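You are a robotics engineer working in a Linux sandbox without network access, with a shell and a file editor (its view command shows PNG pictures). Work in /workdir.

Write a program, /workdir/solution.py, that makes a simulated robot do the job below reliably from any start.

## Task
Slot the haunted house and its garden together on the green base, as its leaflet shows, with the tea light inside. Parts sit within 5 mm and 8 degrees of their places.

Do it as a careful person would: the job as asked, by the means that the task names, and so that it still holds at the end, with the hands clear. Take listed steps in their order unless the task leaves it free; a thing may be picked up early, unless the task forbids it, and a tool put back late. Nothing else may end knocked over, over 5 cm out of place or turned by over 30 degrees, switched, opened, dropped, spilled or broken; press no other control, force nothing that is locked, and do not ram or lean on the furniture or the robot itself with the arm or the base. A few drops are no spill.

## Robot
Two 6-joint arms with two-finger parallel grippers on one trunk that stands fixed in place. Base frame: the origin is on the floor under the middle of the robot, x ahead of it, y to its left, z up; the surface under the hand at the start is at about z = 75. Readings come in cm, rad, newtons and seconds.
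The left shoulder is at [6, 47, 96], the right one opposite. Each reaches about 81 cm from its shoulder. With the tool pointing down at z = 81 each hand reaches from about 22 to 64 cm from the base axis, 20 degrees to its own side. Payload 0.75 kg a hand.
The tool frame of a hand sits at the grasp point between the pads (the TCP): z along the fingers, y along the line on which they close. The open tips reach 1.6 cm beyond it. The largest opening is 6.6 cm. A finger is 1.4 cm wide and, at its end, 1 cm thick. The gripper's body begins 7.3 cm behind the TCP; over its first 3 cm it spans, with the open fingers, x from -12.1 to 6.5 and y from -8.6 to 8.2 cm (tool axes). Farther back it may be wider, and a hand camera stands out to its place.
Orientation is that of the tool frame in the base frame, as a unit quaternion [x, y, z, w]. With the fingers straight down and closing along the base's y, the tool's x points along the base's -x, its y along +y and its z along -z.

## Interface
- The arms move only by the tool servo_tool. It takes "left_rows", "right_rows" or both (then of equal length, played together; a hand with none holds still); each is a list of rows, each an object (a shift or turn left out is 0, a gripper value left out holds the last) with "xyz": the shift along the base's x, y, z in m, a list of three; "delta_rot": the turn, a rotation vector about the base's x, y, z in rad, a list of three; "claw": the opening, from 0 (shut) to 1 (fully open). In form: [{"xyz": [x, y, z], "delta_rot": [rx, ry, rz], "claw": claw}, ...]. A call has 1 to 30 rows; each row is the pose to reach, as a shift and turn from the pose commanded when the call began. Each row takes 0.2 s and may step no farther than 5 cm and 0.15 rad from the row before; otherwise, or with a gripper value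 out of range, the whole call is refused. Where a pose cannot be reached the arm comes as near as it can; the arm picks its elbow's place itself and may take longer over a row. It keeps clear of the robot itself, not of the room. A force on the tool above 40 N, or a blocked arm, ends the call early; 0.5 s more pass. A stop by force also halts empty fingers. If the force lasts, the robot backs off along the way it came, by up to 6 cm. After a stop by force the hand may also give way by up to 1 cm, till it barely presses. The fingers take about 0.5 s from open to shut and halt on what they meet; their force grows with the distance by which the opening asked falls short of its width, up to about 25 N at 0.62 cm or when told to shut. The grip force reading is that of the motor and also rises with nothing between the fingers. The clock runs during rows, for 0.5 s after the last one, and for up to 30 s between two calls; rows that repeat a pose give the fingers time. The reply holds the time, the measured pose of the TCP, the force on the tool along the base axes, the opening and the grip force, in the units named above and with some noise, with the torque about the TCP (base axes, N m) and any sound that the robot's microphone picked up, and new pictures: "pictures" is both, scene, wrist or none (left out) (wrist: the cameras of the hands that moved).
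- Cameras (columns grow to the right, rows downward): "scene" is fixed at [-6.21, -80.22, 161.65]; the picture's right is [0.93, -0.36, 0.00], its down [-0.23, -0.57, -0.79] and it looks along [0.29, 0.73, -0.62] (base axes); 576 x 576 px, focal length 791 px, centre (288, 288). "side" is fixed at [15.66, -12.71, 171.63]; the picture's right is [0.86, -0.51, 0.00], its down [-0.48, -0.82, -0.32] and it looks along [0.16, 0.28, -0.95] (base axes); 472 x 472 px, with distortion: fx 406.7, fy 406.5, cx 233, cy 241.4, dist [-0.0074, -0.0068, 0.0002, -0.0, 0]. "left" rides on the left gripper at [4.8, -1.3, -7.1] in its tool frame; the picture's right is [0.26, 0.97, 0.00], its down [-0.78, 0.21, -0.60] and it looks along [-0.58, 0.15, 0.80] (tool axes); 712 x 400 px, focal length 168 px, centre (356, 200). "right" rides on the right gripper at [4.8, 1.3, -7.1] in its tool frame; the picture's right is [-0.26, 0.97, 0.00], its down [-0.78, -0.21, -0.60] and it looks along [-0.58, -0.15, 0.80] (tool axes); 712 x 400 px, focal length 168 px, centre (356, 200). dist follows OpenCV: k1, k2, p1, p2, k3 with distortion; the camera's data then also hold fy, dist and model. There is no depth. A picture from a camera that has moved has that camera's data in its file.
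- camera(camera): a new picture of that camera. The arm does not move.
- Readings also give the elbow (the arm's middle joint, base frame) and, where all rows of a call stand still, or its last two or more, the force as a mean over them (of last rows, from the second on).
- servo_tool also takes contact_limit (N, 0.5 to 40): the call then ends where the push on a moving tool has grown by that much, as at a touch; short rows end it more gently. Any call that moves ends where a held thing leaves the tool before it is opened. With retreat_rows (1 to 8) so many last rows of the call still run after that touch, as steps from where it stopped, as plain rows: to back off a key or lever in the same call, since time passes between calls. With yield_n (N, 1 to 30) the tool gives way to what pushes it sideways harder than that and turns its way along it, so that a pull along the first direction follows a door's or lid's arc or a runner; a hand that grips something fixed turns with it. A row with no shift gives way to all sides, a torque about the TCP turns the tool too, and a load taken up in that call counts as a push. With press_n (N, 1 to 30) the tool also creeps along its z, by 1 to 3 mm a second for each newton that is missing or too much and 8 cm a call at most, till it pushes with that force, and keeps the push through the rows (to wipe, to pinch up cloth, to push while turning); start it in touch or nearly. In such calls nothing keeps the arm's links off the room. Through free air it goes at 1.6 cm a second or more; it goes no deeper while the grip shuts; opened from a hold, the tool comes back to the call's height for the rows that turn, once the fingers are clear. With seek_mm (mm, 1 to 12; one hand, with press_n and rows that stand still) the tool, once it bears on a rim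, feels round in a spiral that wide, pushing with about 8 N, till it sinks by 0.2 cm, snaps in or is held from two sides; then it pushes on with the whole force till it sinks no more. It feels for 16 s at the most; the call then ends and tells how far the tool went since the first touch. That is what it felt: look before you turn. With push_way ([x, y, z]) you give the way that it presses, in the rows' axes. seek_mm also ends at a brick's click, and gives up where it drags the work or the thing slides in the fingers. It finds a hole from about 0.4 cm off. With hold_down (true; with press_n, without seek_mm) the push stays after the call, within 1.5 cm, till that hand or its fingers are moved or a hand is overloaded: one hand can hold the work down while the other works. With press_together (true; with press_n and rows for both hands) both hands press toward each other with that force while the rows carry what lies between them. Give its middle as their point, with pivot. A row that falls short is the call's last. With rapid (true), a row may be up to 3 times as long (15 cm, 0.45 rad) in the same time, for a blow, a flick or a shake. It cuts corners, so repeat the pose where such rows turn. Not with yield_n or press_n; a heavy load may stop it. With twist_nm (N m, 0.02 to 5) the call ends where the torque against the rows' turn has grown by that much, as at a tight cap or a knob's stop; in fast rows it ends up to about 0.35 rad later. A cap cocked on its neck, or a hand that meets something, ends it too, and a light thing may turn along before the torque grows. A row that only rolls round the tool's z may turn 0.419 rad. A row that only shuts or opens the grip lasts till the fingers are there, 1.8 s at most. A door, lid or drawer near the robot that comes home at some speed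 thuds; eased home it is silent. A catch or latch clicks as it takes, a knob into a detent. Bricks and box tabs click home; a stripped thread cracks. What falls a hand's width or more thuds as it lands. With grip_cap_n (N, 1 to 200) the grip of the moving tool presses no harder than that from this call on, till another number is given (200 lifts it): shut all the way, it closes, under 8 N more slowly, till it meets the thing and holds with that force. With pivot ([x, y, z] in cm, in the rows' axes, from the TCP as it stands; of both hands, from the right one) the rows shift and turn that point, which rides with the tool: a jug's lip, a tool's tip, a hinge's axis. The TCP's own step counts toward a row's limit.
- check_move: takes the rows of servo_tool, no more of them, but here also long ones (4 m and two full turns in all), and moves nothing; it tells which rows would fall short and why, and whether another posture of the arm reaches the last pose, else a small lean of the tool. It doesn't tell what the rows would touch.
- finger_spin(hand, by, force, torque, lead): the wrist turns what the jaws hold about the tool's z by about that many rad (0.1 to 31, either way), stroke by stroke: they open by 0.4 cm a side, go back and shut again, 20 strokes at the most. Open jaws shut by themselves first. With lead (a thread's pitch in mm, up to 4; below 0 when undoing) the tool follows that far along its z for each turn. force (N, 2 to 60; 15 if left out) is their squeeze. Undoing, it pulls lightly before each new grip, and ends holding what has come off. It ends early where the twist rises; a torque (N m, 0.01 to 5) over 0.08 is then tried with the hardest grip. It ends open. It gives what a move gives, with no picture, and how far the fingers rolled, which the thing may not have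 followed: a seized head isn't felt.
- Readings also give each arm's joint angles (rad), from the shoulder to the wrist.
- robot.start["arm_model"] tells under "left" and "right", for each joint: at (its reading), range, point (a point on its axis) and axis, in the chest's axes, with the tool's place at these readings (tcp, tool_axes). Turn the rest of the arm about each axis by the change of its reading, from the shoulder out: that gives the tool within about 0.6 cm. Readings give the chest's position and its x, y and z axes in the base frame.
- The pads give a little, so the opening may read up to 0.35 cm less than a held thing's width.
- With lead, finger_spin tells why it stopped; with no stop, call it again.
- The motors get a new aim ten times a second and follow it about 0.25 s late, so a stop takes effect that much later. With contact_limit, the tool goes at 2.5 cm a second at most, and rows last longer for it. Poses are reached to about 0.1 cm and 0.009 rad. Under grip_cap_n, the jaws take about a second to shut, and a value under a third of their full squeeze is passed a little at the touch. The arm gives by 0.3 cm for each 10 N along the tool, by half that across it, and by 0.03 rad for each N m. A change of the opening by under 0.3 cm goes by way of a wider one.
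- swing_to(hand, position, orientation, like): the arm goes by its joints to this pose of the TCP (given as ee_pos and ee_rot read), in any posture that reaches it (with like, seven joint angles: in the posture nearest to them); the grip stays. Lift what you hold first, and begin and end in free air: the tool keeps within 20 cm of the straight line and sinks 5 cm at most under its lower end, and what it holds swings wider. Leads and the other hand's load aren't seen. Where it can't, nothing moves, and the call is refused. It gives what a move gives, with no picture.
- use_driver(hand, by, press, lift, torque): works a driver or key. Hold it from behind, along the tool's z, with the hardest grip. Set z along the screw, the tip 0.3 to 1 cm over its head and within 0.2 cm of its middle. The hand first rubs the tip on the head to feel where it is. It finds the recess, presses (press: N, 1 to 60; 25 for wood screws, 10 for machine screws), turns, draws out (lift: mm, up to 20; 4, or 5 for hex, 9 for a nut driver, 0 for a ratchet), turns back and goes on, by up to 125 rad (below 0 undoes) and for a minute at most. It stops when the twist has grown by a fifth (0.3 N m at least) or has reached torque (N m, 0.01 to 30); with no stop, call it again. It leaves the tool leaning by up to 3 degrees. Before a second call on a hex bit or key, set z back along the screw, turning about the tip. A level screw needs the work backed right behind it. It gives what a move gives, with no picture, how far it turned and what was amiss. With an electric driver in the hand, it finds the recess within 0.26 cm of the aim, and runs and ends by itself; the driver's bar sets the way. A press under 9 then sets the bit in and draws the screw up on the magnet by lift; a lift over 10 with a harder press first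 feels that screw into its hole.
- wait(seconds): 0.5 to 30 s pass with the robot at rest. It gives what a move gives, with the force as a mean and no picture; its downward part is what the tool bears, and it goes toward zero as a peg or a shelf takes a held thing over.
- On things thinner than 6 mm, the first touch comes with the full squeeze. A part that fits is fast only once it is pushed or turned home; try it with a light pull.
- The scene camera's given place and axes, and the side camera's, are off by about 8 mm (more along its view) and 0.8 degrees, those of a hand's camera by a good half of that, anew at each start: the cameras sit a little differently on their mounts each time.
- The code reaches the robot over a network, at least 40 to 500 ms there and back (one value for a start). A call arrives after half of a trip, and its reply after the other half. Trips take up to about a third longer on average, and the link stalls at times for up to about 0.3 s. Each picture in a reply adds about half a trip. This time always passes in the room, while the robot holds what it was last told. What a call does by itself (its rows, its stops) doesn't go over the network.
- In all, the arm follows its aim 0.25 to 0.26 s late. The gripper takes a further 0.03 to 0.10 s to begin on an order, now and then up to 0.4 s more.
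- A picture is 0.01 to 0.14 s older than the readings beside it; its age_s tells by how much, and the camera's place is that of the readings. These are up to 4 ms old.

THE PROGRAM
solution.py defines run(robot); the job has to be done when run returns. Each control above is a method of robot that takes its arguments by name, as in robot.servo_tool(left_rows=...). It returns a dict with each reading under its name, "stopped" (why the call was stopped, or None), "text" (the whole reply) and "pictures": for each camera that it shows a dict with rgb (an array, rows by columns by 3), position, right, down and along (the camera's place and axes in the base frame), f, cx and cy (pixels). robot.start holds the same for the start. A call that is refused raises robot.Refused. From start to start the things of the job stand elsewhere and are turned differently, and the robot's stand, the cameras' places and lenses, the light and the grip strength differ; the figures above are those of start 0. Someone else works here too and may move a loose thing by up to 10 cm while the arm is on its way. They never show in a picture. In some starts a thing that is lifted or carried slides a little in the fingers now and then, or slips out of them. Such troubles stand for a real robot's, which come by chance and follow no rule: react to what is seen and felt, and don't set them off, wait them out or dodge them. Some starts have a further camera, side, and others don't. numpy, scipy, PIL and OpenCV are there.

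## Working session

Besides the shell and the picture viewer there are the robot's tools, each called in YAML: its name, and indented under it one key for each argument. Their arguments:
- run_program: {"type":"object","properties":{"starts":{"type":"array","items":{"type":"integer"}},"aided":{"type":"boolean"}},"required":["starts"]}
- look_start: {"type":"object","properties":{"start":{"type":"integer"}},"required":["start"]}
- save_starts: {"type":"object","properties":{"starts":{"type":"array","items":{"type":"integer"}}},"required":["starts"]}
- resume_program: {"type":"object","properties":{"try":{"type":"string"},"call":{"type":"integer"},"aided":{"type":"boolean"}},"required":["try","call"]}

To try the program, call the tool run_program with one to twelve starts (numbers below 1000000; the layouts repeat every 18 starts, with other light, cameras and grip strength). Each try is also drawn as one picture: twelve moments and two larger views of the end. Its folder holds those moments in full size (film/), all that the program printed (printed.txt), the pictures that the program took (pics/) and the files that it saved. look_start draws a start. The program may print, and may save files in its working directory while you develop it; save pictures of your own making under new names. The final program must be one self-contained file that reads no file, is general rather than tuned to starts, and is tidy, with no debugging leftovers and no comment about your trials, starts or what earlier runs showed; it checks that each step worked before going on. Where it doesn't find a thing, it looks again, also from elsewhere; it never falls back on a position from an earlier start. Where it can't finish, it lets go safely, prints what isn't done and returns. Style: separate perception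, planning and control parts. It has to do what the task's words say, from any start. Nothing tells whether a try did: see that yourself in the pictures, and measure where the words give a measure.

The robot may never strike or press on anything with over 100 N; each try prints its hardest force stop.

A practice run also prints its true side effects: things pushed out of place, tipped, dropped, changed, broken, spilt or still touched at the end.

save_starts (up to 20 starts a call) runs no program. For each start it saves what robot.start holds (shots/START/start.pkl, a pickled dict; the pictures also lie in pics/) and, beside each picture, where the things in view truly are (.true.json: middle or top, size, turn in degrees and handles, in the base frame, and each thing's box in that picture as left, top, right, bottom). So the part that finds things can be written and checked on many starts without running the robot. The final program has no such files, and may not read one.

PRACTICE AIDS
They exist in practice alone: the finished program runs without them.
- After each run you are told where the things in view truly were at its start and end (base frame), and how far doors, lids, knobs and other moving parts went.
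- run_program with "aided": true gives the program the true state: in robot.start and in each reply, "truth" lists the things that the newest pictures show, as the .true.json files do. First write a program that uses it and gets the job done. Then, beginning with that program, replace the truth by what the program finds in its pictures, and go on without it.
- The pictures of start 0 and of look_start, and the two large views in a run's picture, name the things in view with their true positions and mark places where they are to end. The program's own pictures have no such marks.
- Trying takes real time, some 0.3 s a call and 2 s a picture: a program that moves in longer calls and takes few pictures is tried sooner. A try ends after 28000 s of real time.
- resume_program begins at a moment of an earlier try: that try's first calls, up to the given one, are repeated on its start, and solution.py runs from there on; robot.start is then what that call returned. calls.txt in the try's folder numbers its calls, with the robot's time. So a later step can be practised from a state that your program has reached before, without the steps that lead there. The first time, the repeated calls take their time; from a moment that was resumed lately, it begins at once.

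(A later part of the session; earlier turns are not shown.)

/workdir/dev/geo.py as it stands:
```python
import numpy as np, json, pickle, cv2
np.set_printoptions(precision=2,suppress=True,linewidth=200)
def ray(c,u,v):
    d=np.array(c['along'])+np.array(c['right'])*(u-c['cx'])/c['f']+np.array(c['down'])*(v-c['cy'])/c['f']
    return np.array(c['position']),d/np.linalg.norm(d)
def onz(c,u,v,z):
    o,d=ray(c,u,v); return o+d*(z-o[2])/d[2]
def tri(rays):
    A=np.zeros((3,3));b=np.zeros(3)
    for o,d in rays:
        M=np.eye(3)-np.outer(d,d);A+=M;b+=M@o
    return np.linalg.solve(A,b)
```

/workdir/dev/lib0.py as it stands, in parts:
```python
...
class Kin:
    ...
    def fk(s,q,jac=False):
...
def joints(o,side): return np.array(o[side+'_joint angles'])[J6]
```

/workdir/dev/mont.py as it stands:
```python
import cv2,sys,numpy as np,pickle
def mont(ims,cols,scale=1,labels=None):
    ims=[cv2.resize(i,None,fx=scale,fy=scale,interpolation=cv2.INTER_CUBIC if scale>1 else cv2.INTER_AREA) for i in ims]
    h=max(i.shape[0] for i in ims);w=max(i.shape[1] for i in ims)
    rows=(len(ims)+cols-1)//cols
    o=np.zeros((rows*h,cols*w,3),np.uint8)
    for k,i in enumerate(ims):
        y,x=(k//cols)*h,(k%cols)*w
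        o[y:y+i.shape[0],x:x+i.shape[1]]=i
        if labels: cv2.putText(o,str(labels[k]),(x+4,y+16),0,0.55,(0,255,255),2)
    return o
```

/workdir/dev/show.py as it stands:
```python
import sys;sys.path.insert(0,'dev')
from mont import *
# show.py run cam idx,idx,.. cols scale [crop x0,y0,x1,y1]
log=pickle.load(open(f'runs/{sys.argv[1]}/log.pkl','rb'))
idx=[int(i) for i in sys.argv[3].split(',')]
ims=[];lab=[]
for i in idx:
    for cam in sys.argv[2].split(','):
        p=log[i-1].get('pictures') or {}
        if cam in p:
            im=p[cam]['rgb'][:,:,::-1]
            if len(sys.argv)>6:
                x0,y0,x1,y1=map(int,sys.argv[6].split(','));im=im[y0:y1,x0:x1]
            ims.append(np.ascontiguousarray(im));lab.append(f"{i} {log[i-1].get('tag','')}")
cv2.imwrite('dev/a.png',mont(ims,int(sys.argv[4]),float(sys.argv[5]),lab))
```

View /workdir/dev/a.png

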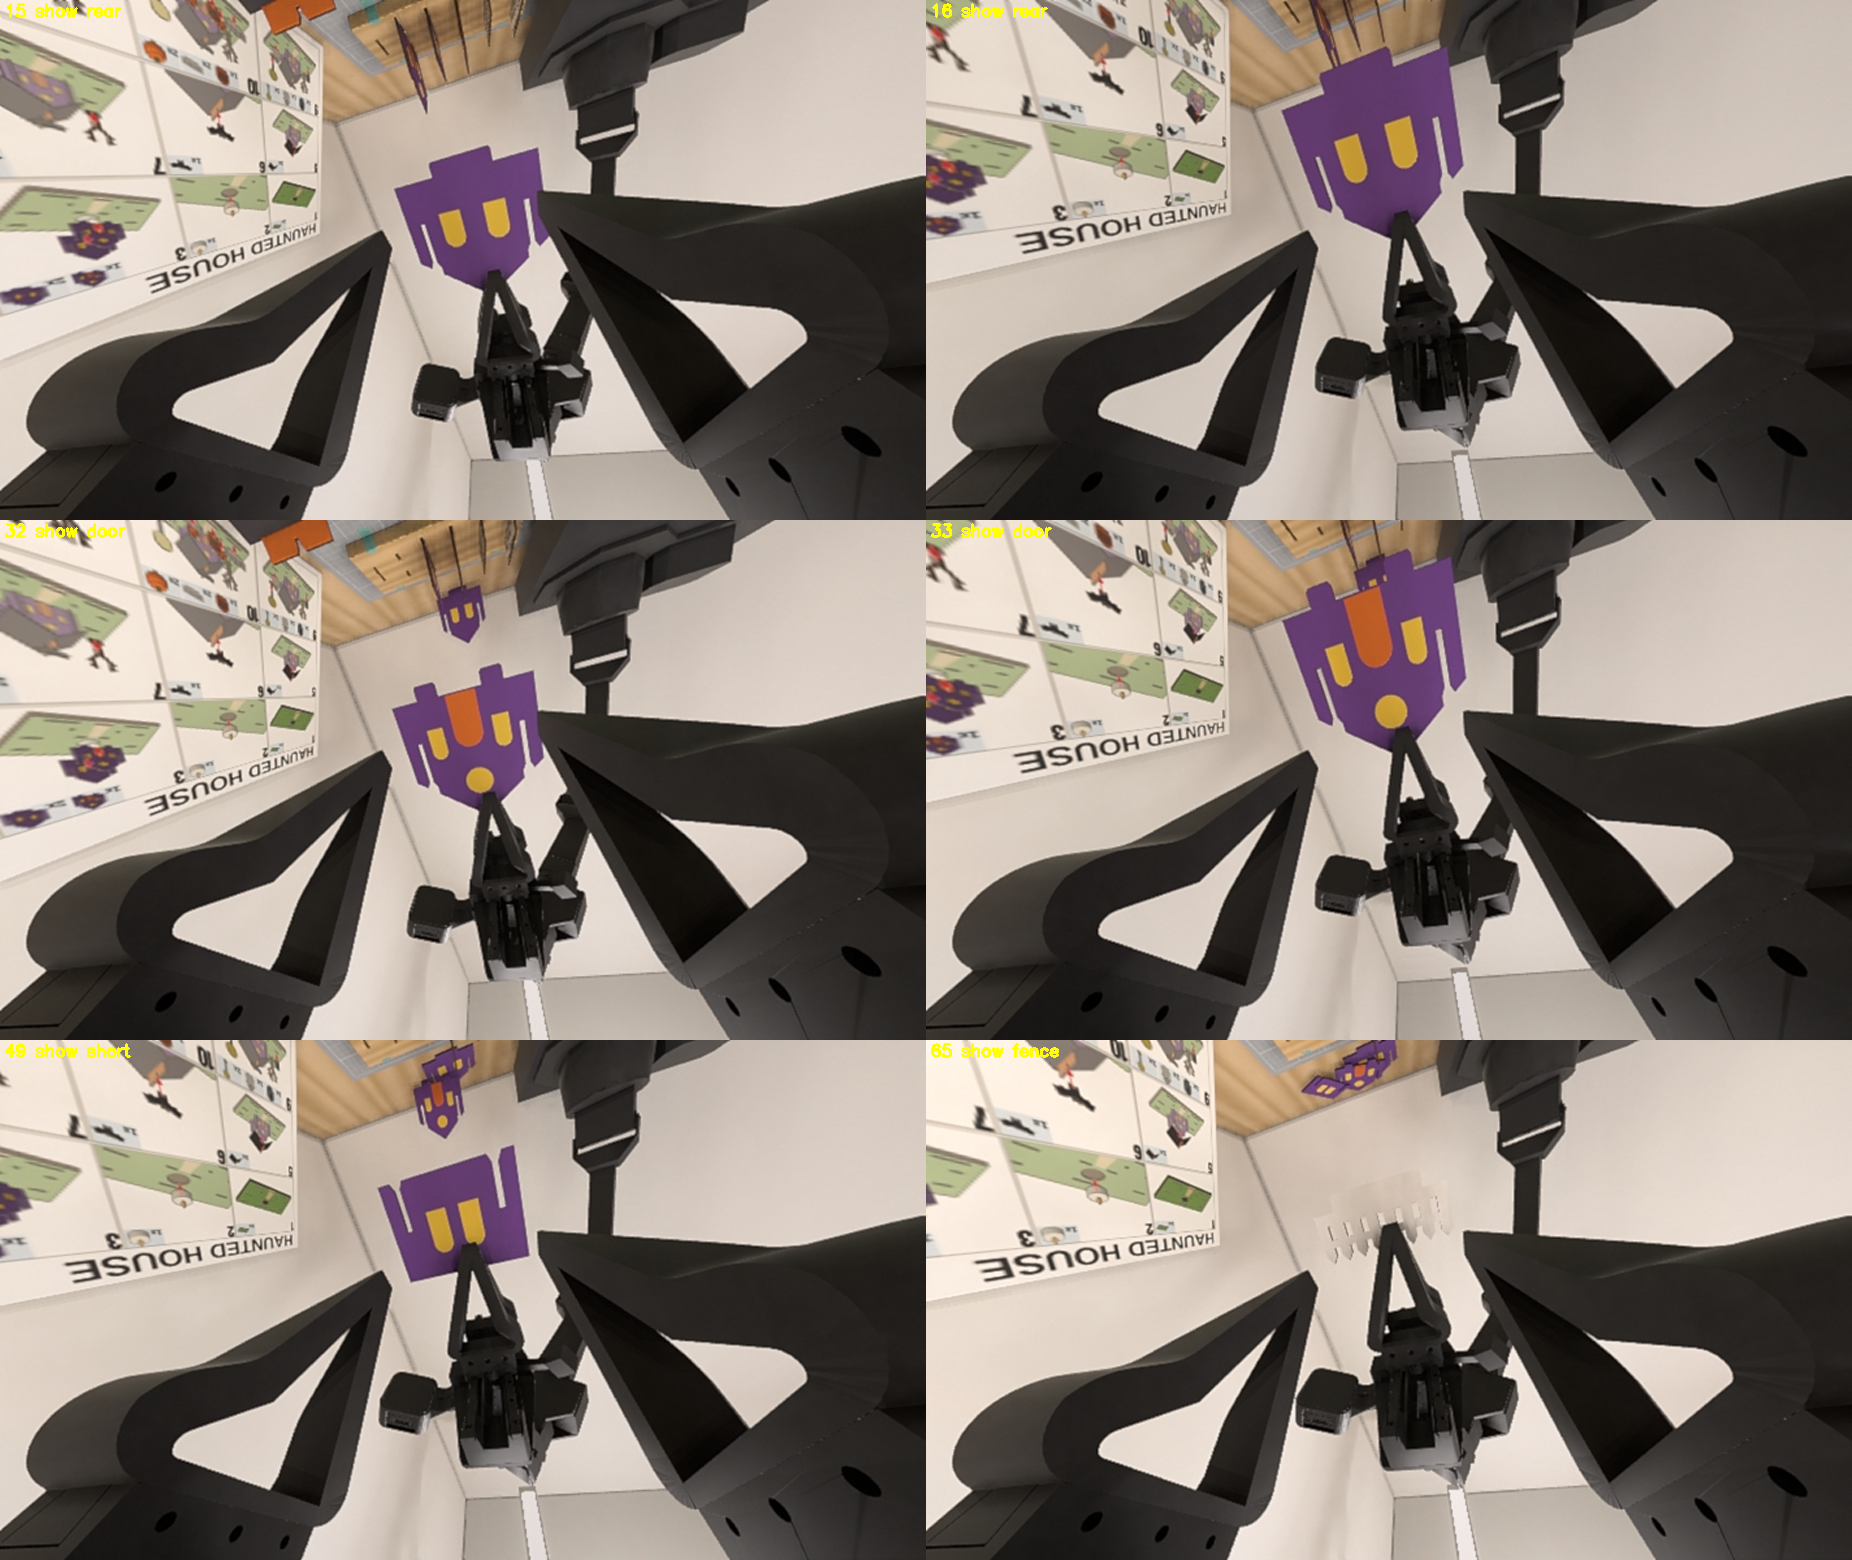

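```bash
cd /workdir
cat > dev/rect2.py <<'E'
import sys;sys.path.insert(0,'dev')
from lawn0 import *
from lib0 import *
from mont import mont
log=pickle.load(open('runs/007_start6/log.pkl','rb'))
OFF={'left': [-0.0068, -0.0053, 0.0074, 0.0222, -0.01, -0.0952], 'right': [-0.007, 0.0088, -0.0125, -0.0005, 0.0246, 0.0586]}
MN={'left':((4.8,-1.3,-7.1),(-0.5440,-0.4188,1.2640),(-.56,.04,.01),(.3,-.35,.02)),'right':((4.8,1.3,-7.1),(-0.4489,-0.5823,1.7595),(-.27,.21,.34),(.31,-.49,0))}
K={s:Kin(log[0]['arm_model'][s],np.array([0,0,96.])) for s in OFF}
def tool(i,s): return K[s].fk(joints(log[i-1],s)+OFF[s])
def cam(i,s):
    p,R=tool(i,s);m=MN[s]
    return p+R@(np.array(m[0])+m[2]),R@Rot.from_rotvec(np.radians(m[3])).as_matrix()@Rot.from_rotvec(m[1]).as_matrix()
def rect(i,v,S=50,xr=(-6.5,6.5),zr=(-4.5,12)):
    h='left' if v=='right' else 'right'
    c=log[i-1]['pictures'][v];pc,Rc=cam(i,v);p,R=tool(i,h)
    a,b=np.meshgrid(np.arange(xr[0],xr[1],1/S),np.arange(zr[0],zr[1],1/S))
    y=.15*np.sign((R.T@(pc-p))[1])
    P=p+np.c_[a.ravel(),0*a.ravel()+y,b.ravel()]@R.T
    q=(P-pc)@Rc;u=(q[:,:2]/q[:,2:]*c['f']+[c['cx']-.5,c['cy']-.5]).astype(np.float32).reshape(*a.shape,2)
    return cv2.remap(c['rgb'][...,::-1].copy(),u[...,0],u[...,1],cv2.INTER_CUBIC)
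def grid(im,S=50,xr=(-6.5,6.5),zr=(-4.5,12)):
    im=im.copy()
    for x in range(int(np.ceil(xr[0])),int(xr[1])+1):
        for z in range(int(np.ceil(zr[0])),int(zr[1])+1):
            cv2.circle(im,(int((x-xr[0])*S),int((z-zr[0])*S)),2,(255,255,0) if x and z else (0,0,255),-1)
    return im
if __name__=='__main__':
    ims=[grid(rect(i,'right')) for i in(15,16,32,33,49,65)]
    cv2.imwrite('dev/a.png',mont(ims,3))
    ims=[grid(rect(i,'left')) for i in(84,85,101,102,118,119)]
    cv2.imwrite('dev/b.png',mont(ims,3))
    ims=[grid(rect(i,'left',100,(-3.5,3.5),(-2,7)),100,(-3.5,3.5),(-2,7)) for i in(135,151,167,183)]
    cv2.imwrite('dev/c.png',mont(ims,2))
E
python3 dev/rect2.py
```

```text
(no output)
```

View /workdir/dev/a.png

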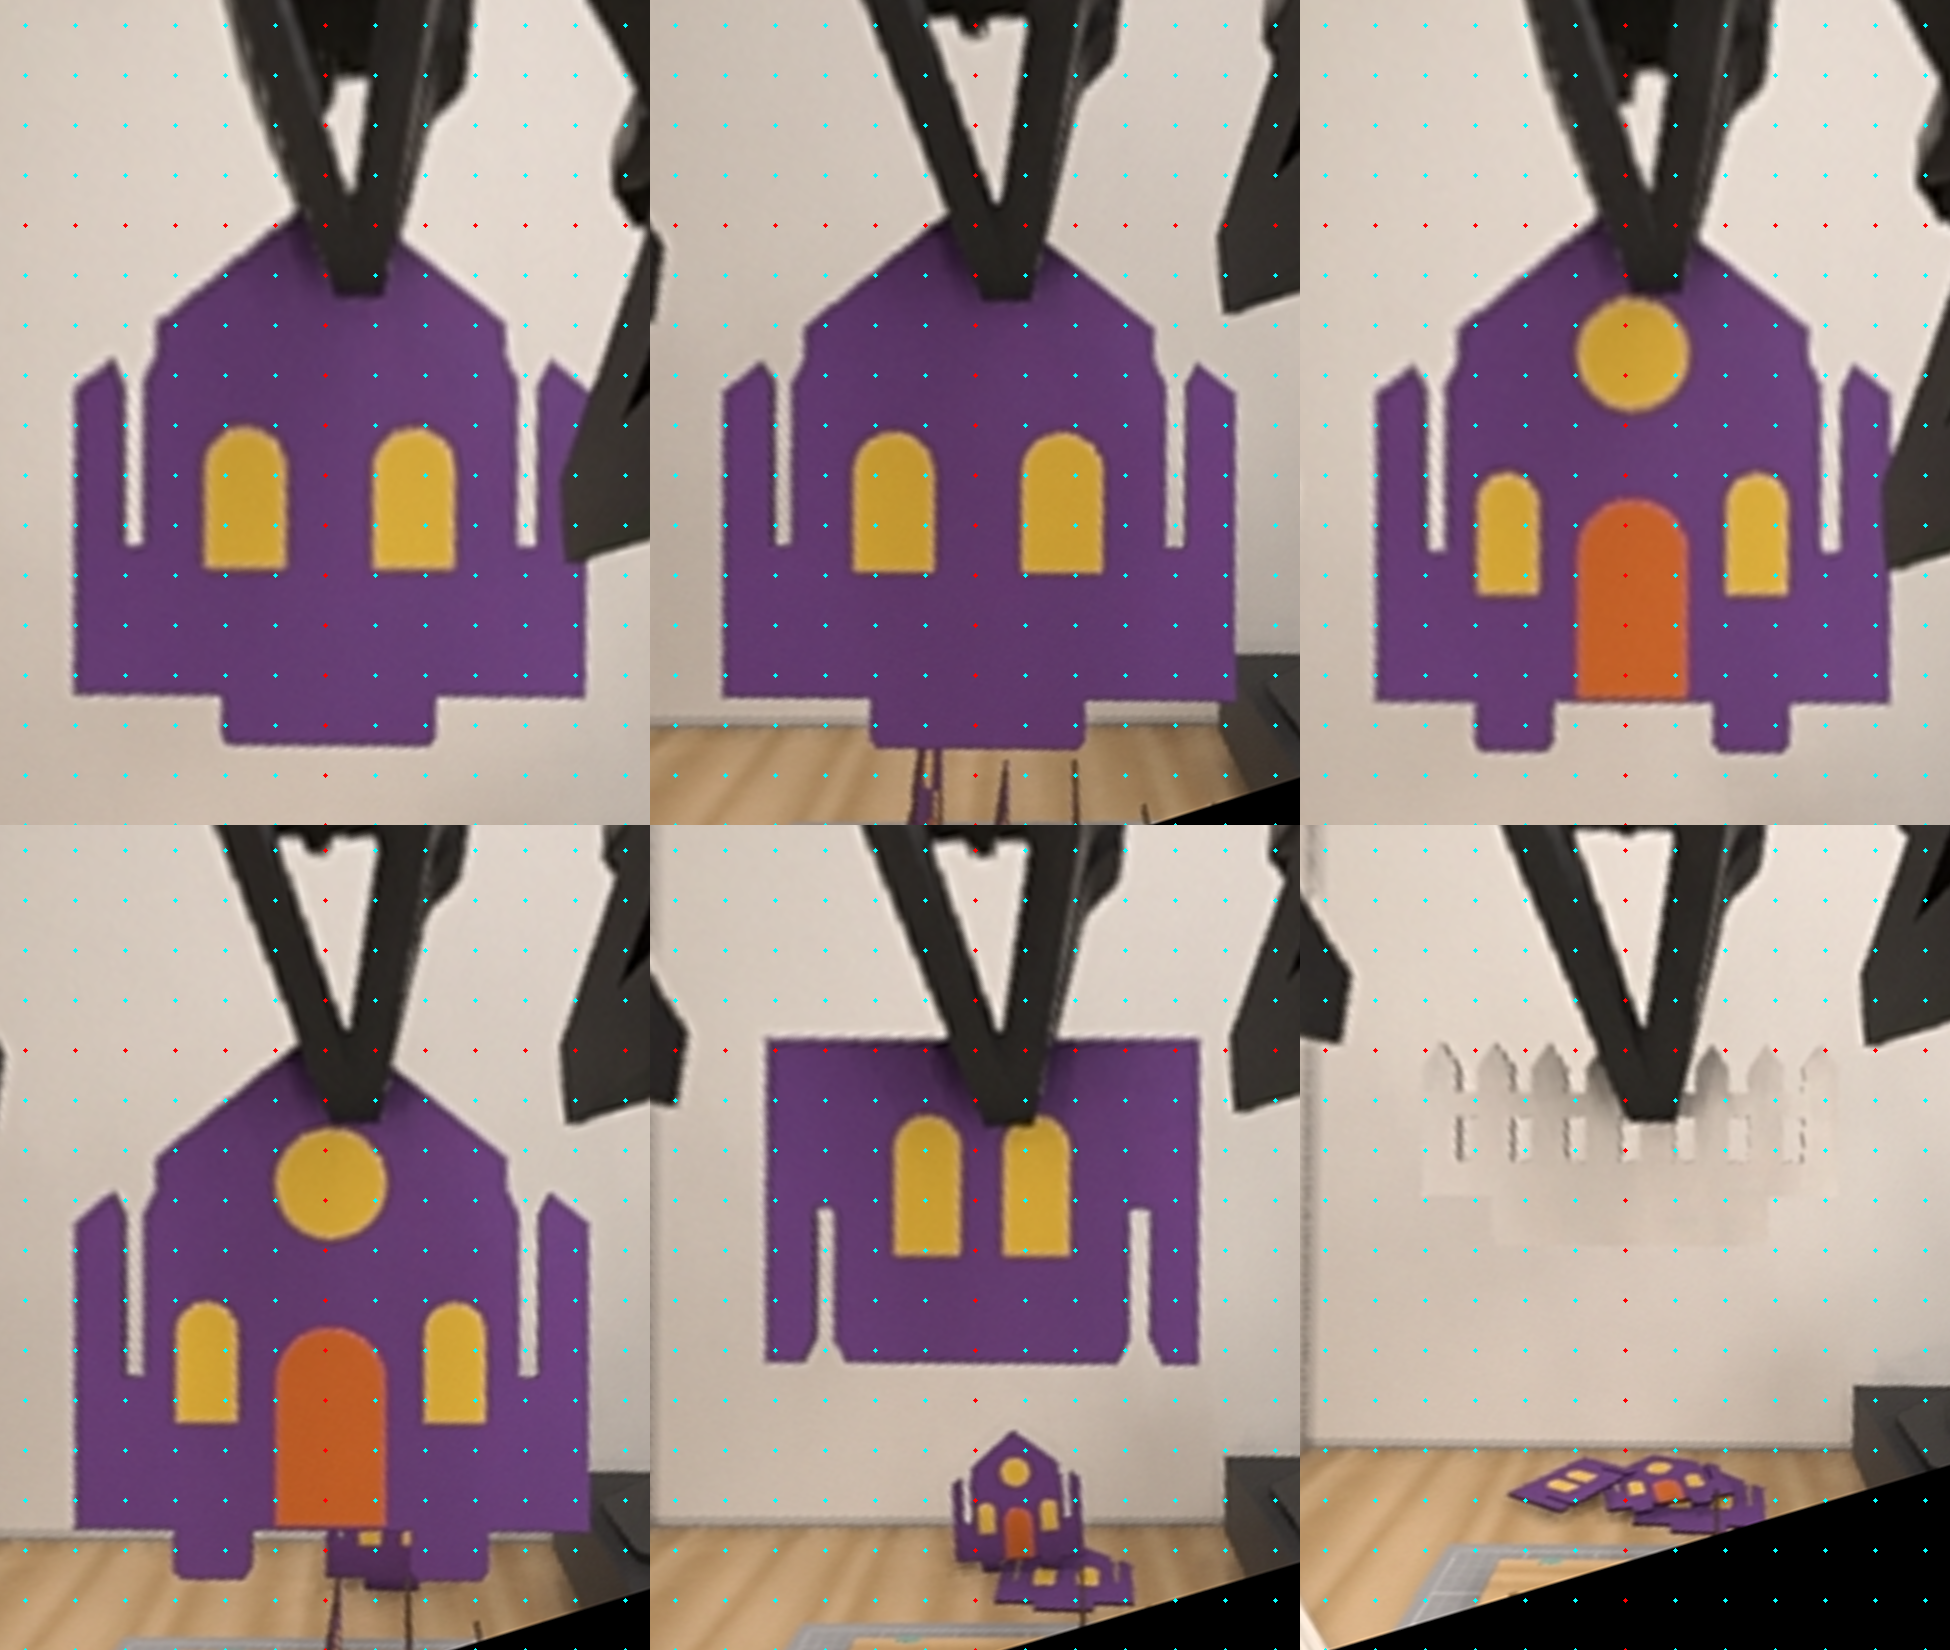

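View /workdir/dev/b.png

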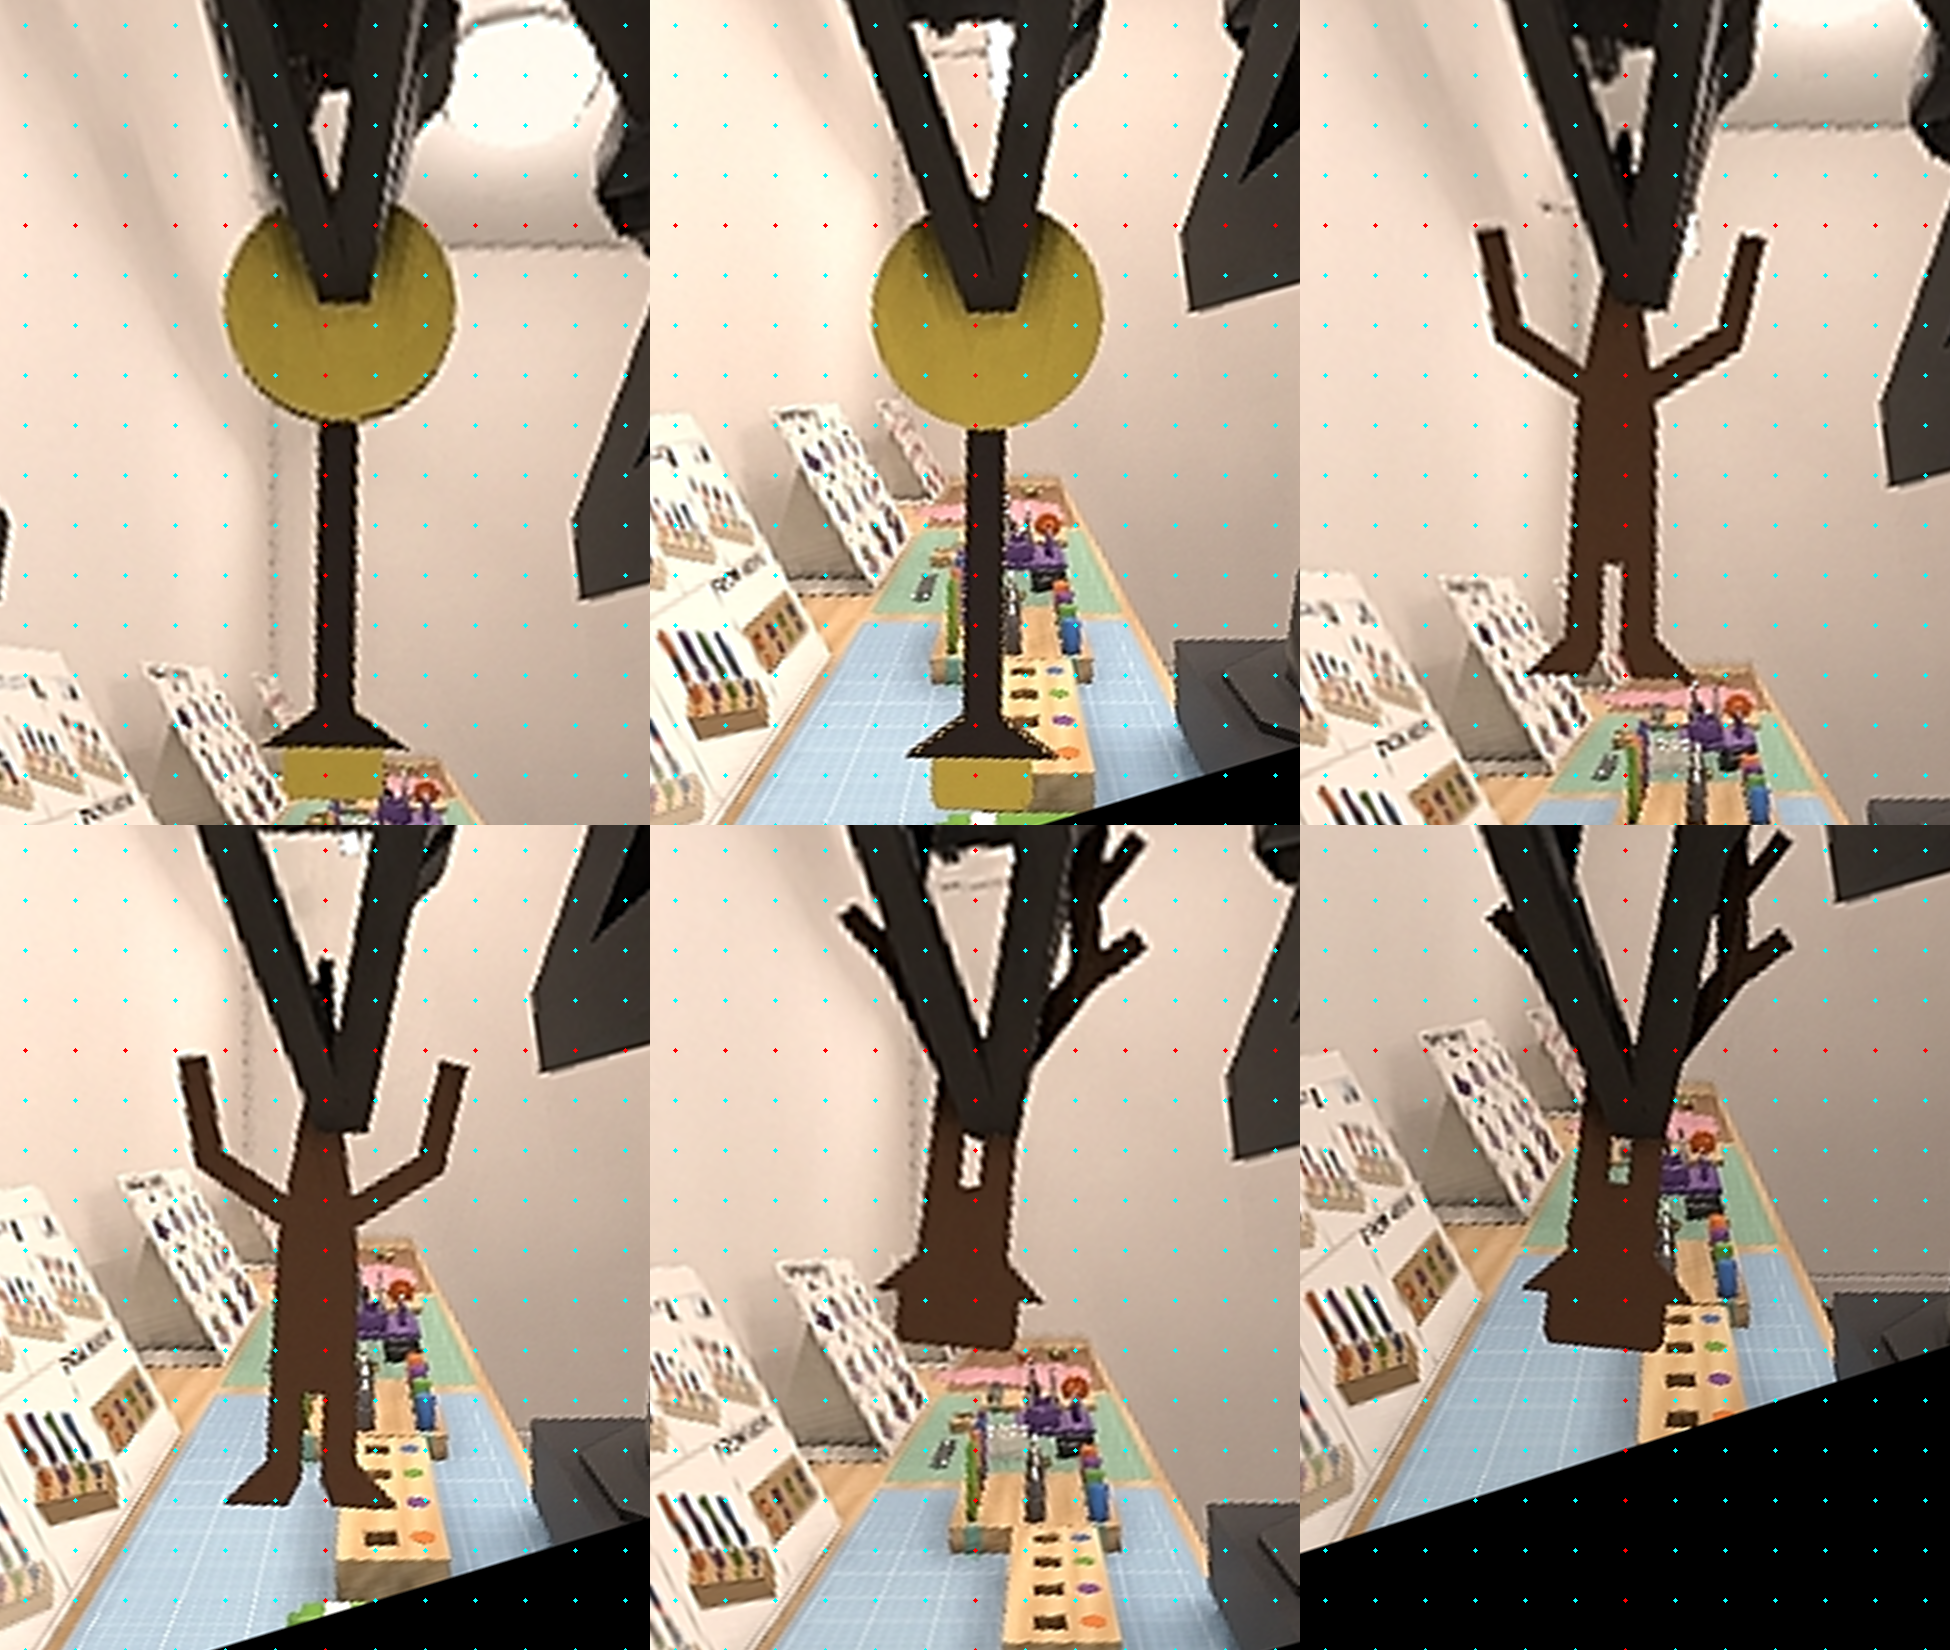

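View /workdir/dev/c.png

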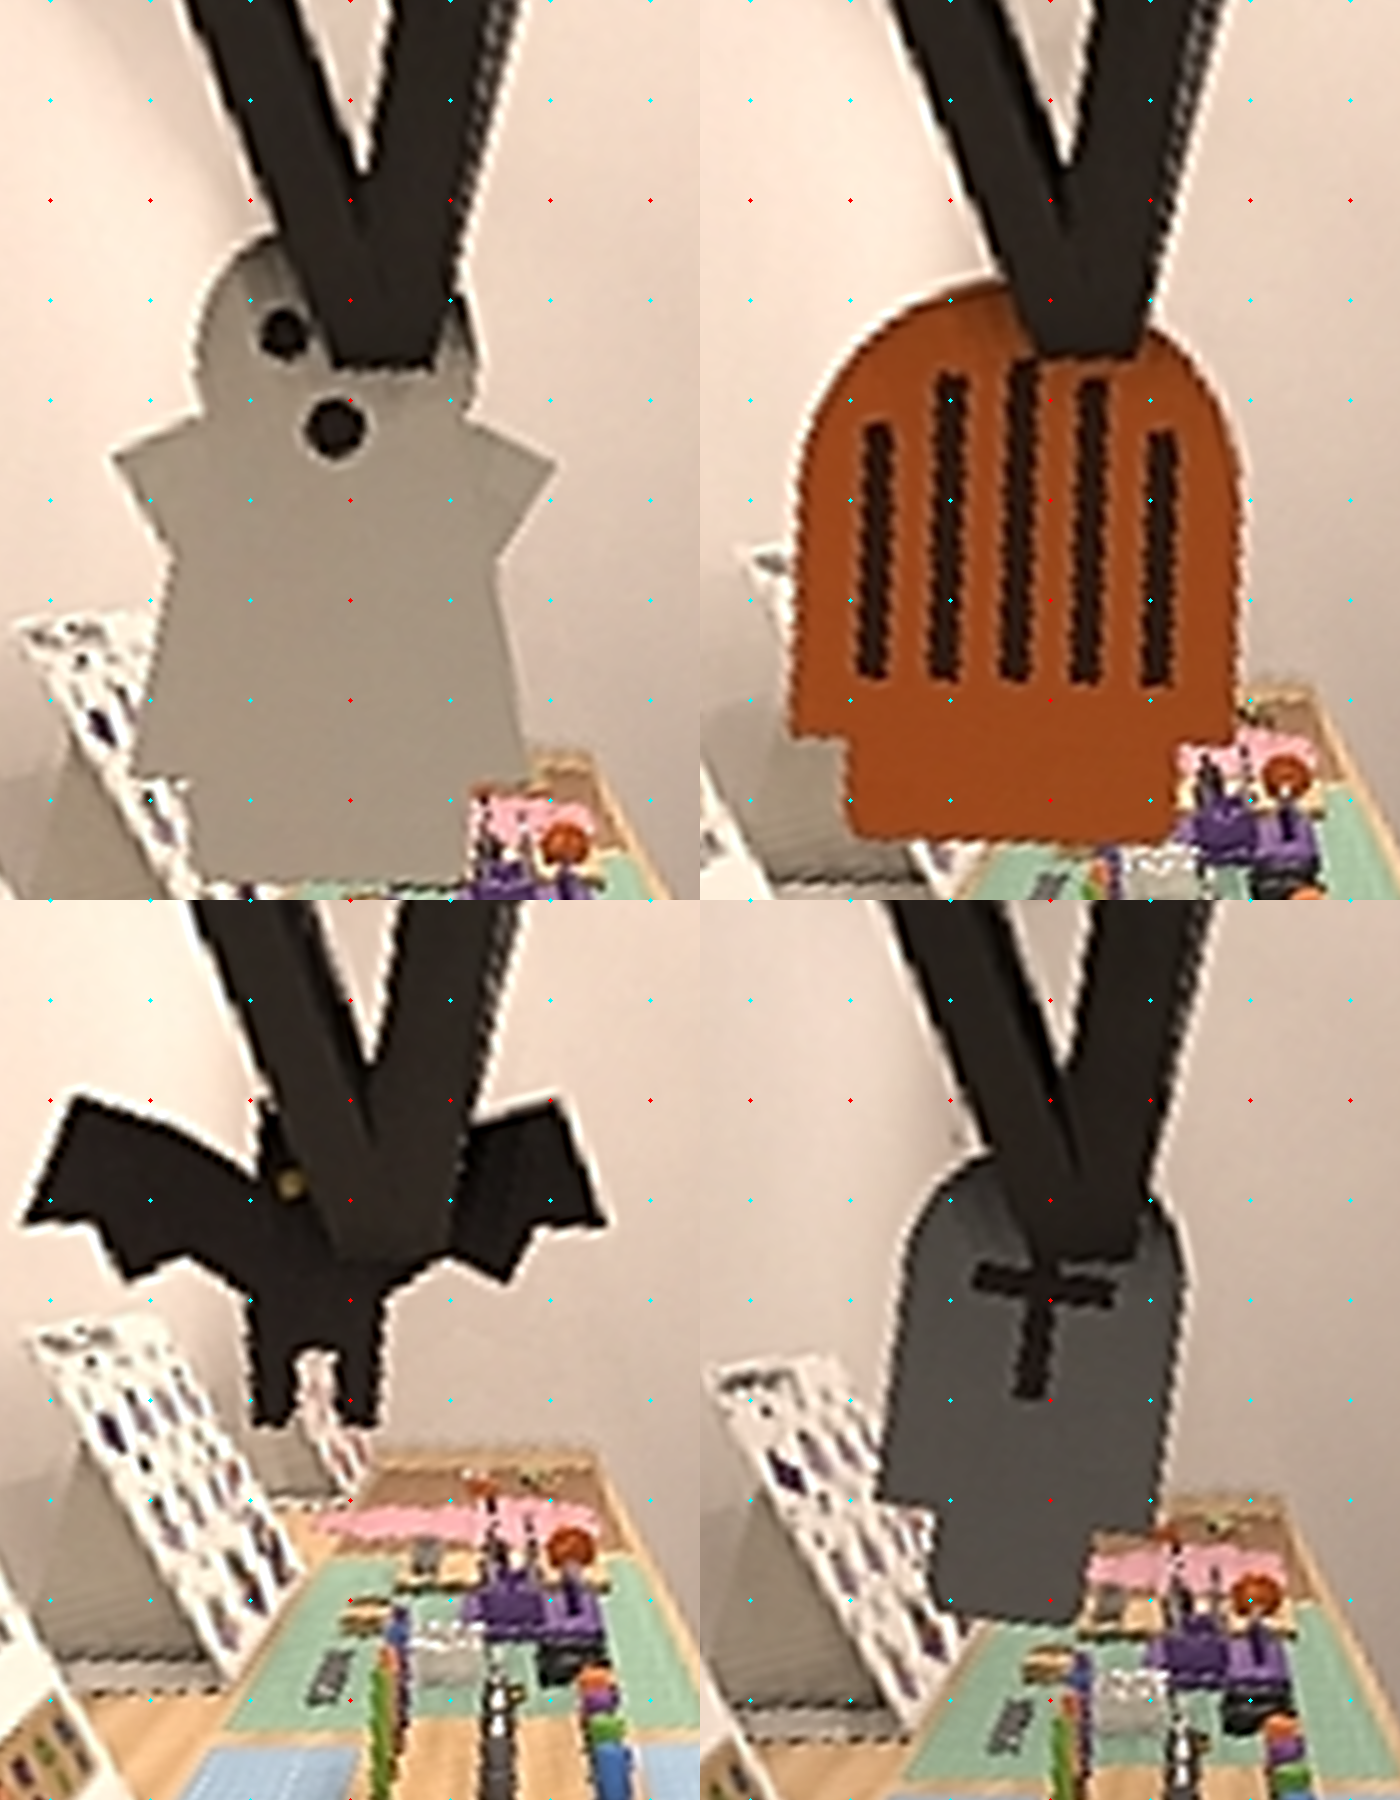

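```bash
cd /workdir
python3 dev/show.py 007_start6 left 9,10,11,26,28,43,45,59,61 3 2.0 220,0,540,230; cp dev/a.png dev/b.png;  python3 dev/show.py 007_start6 right 78,80,95,97,112,114,129,131,145,147,161,163,177,179 4 1.6 190,0,490,220
```

```text
(no output)
```

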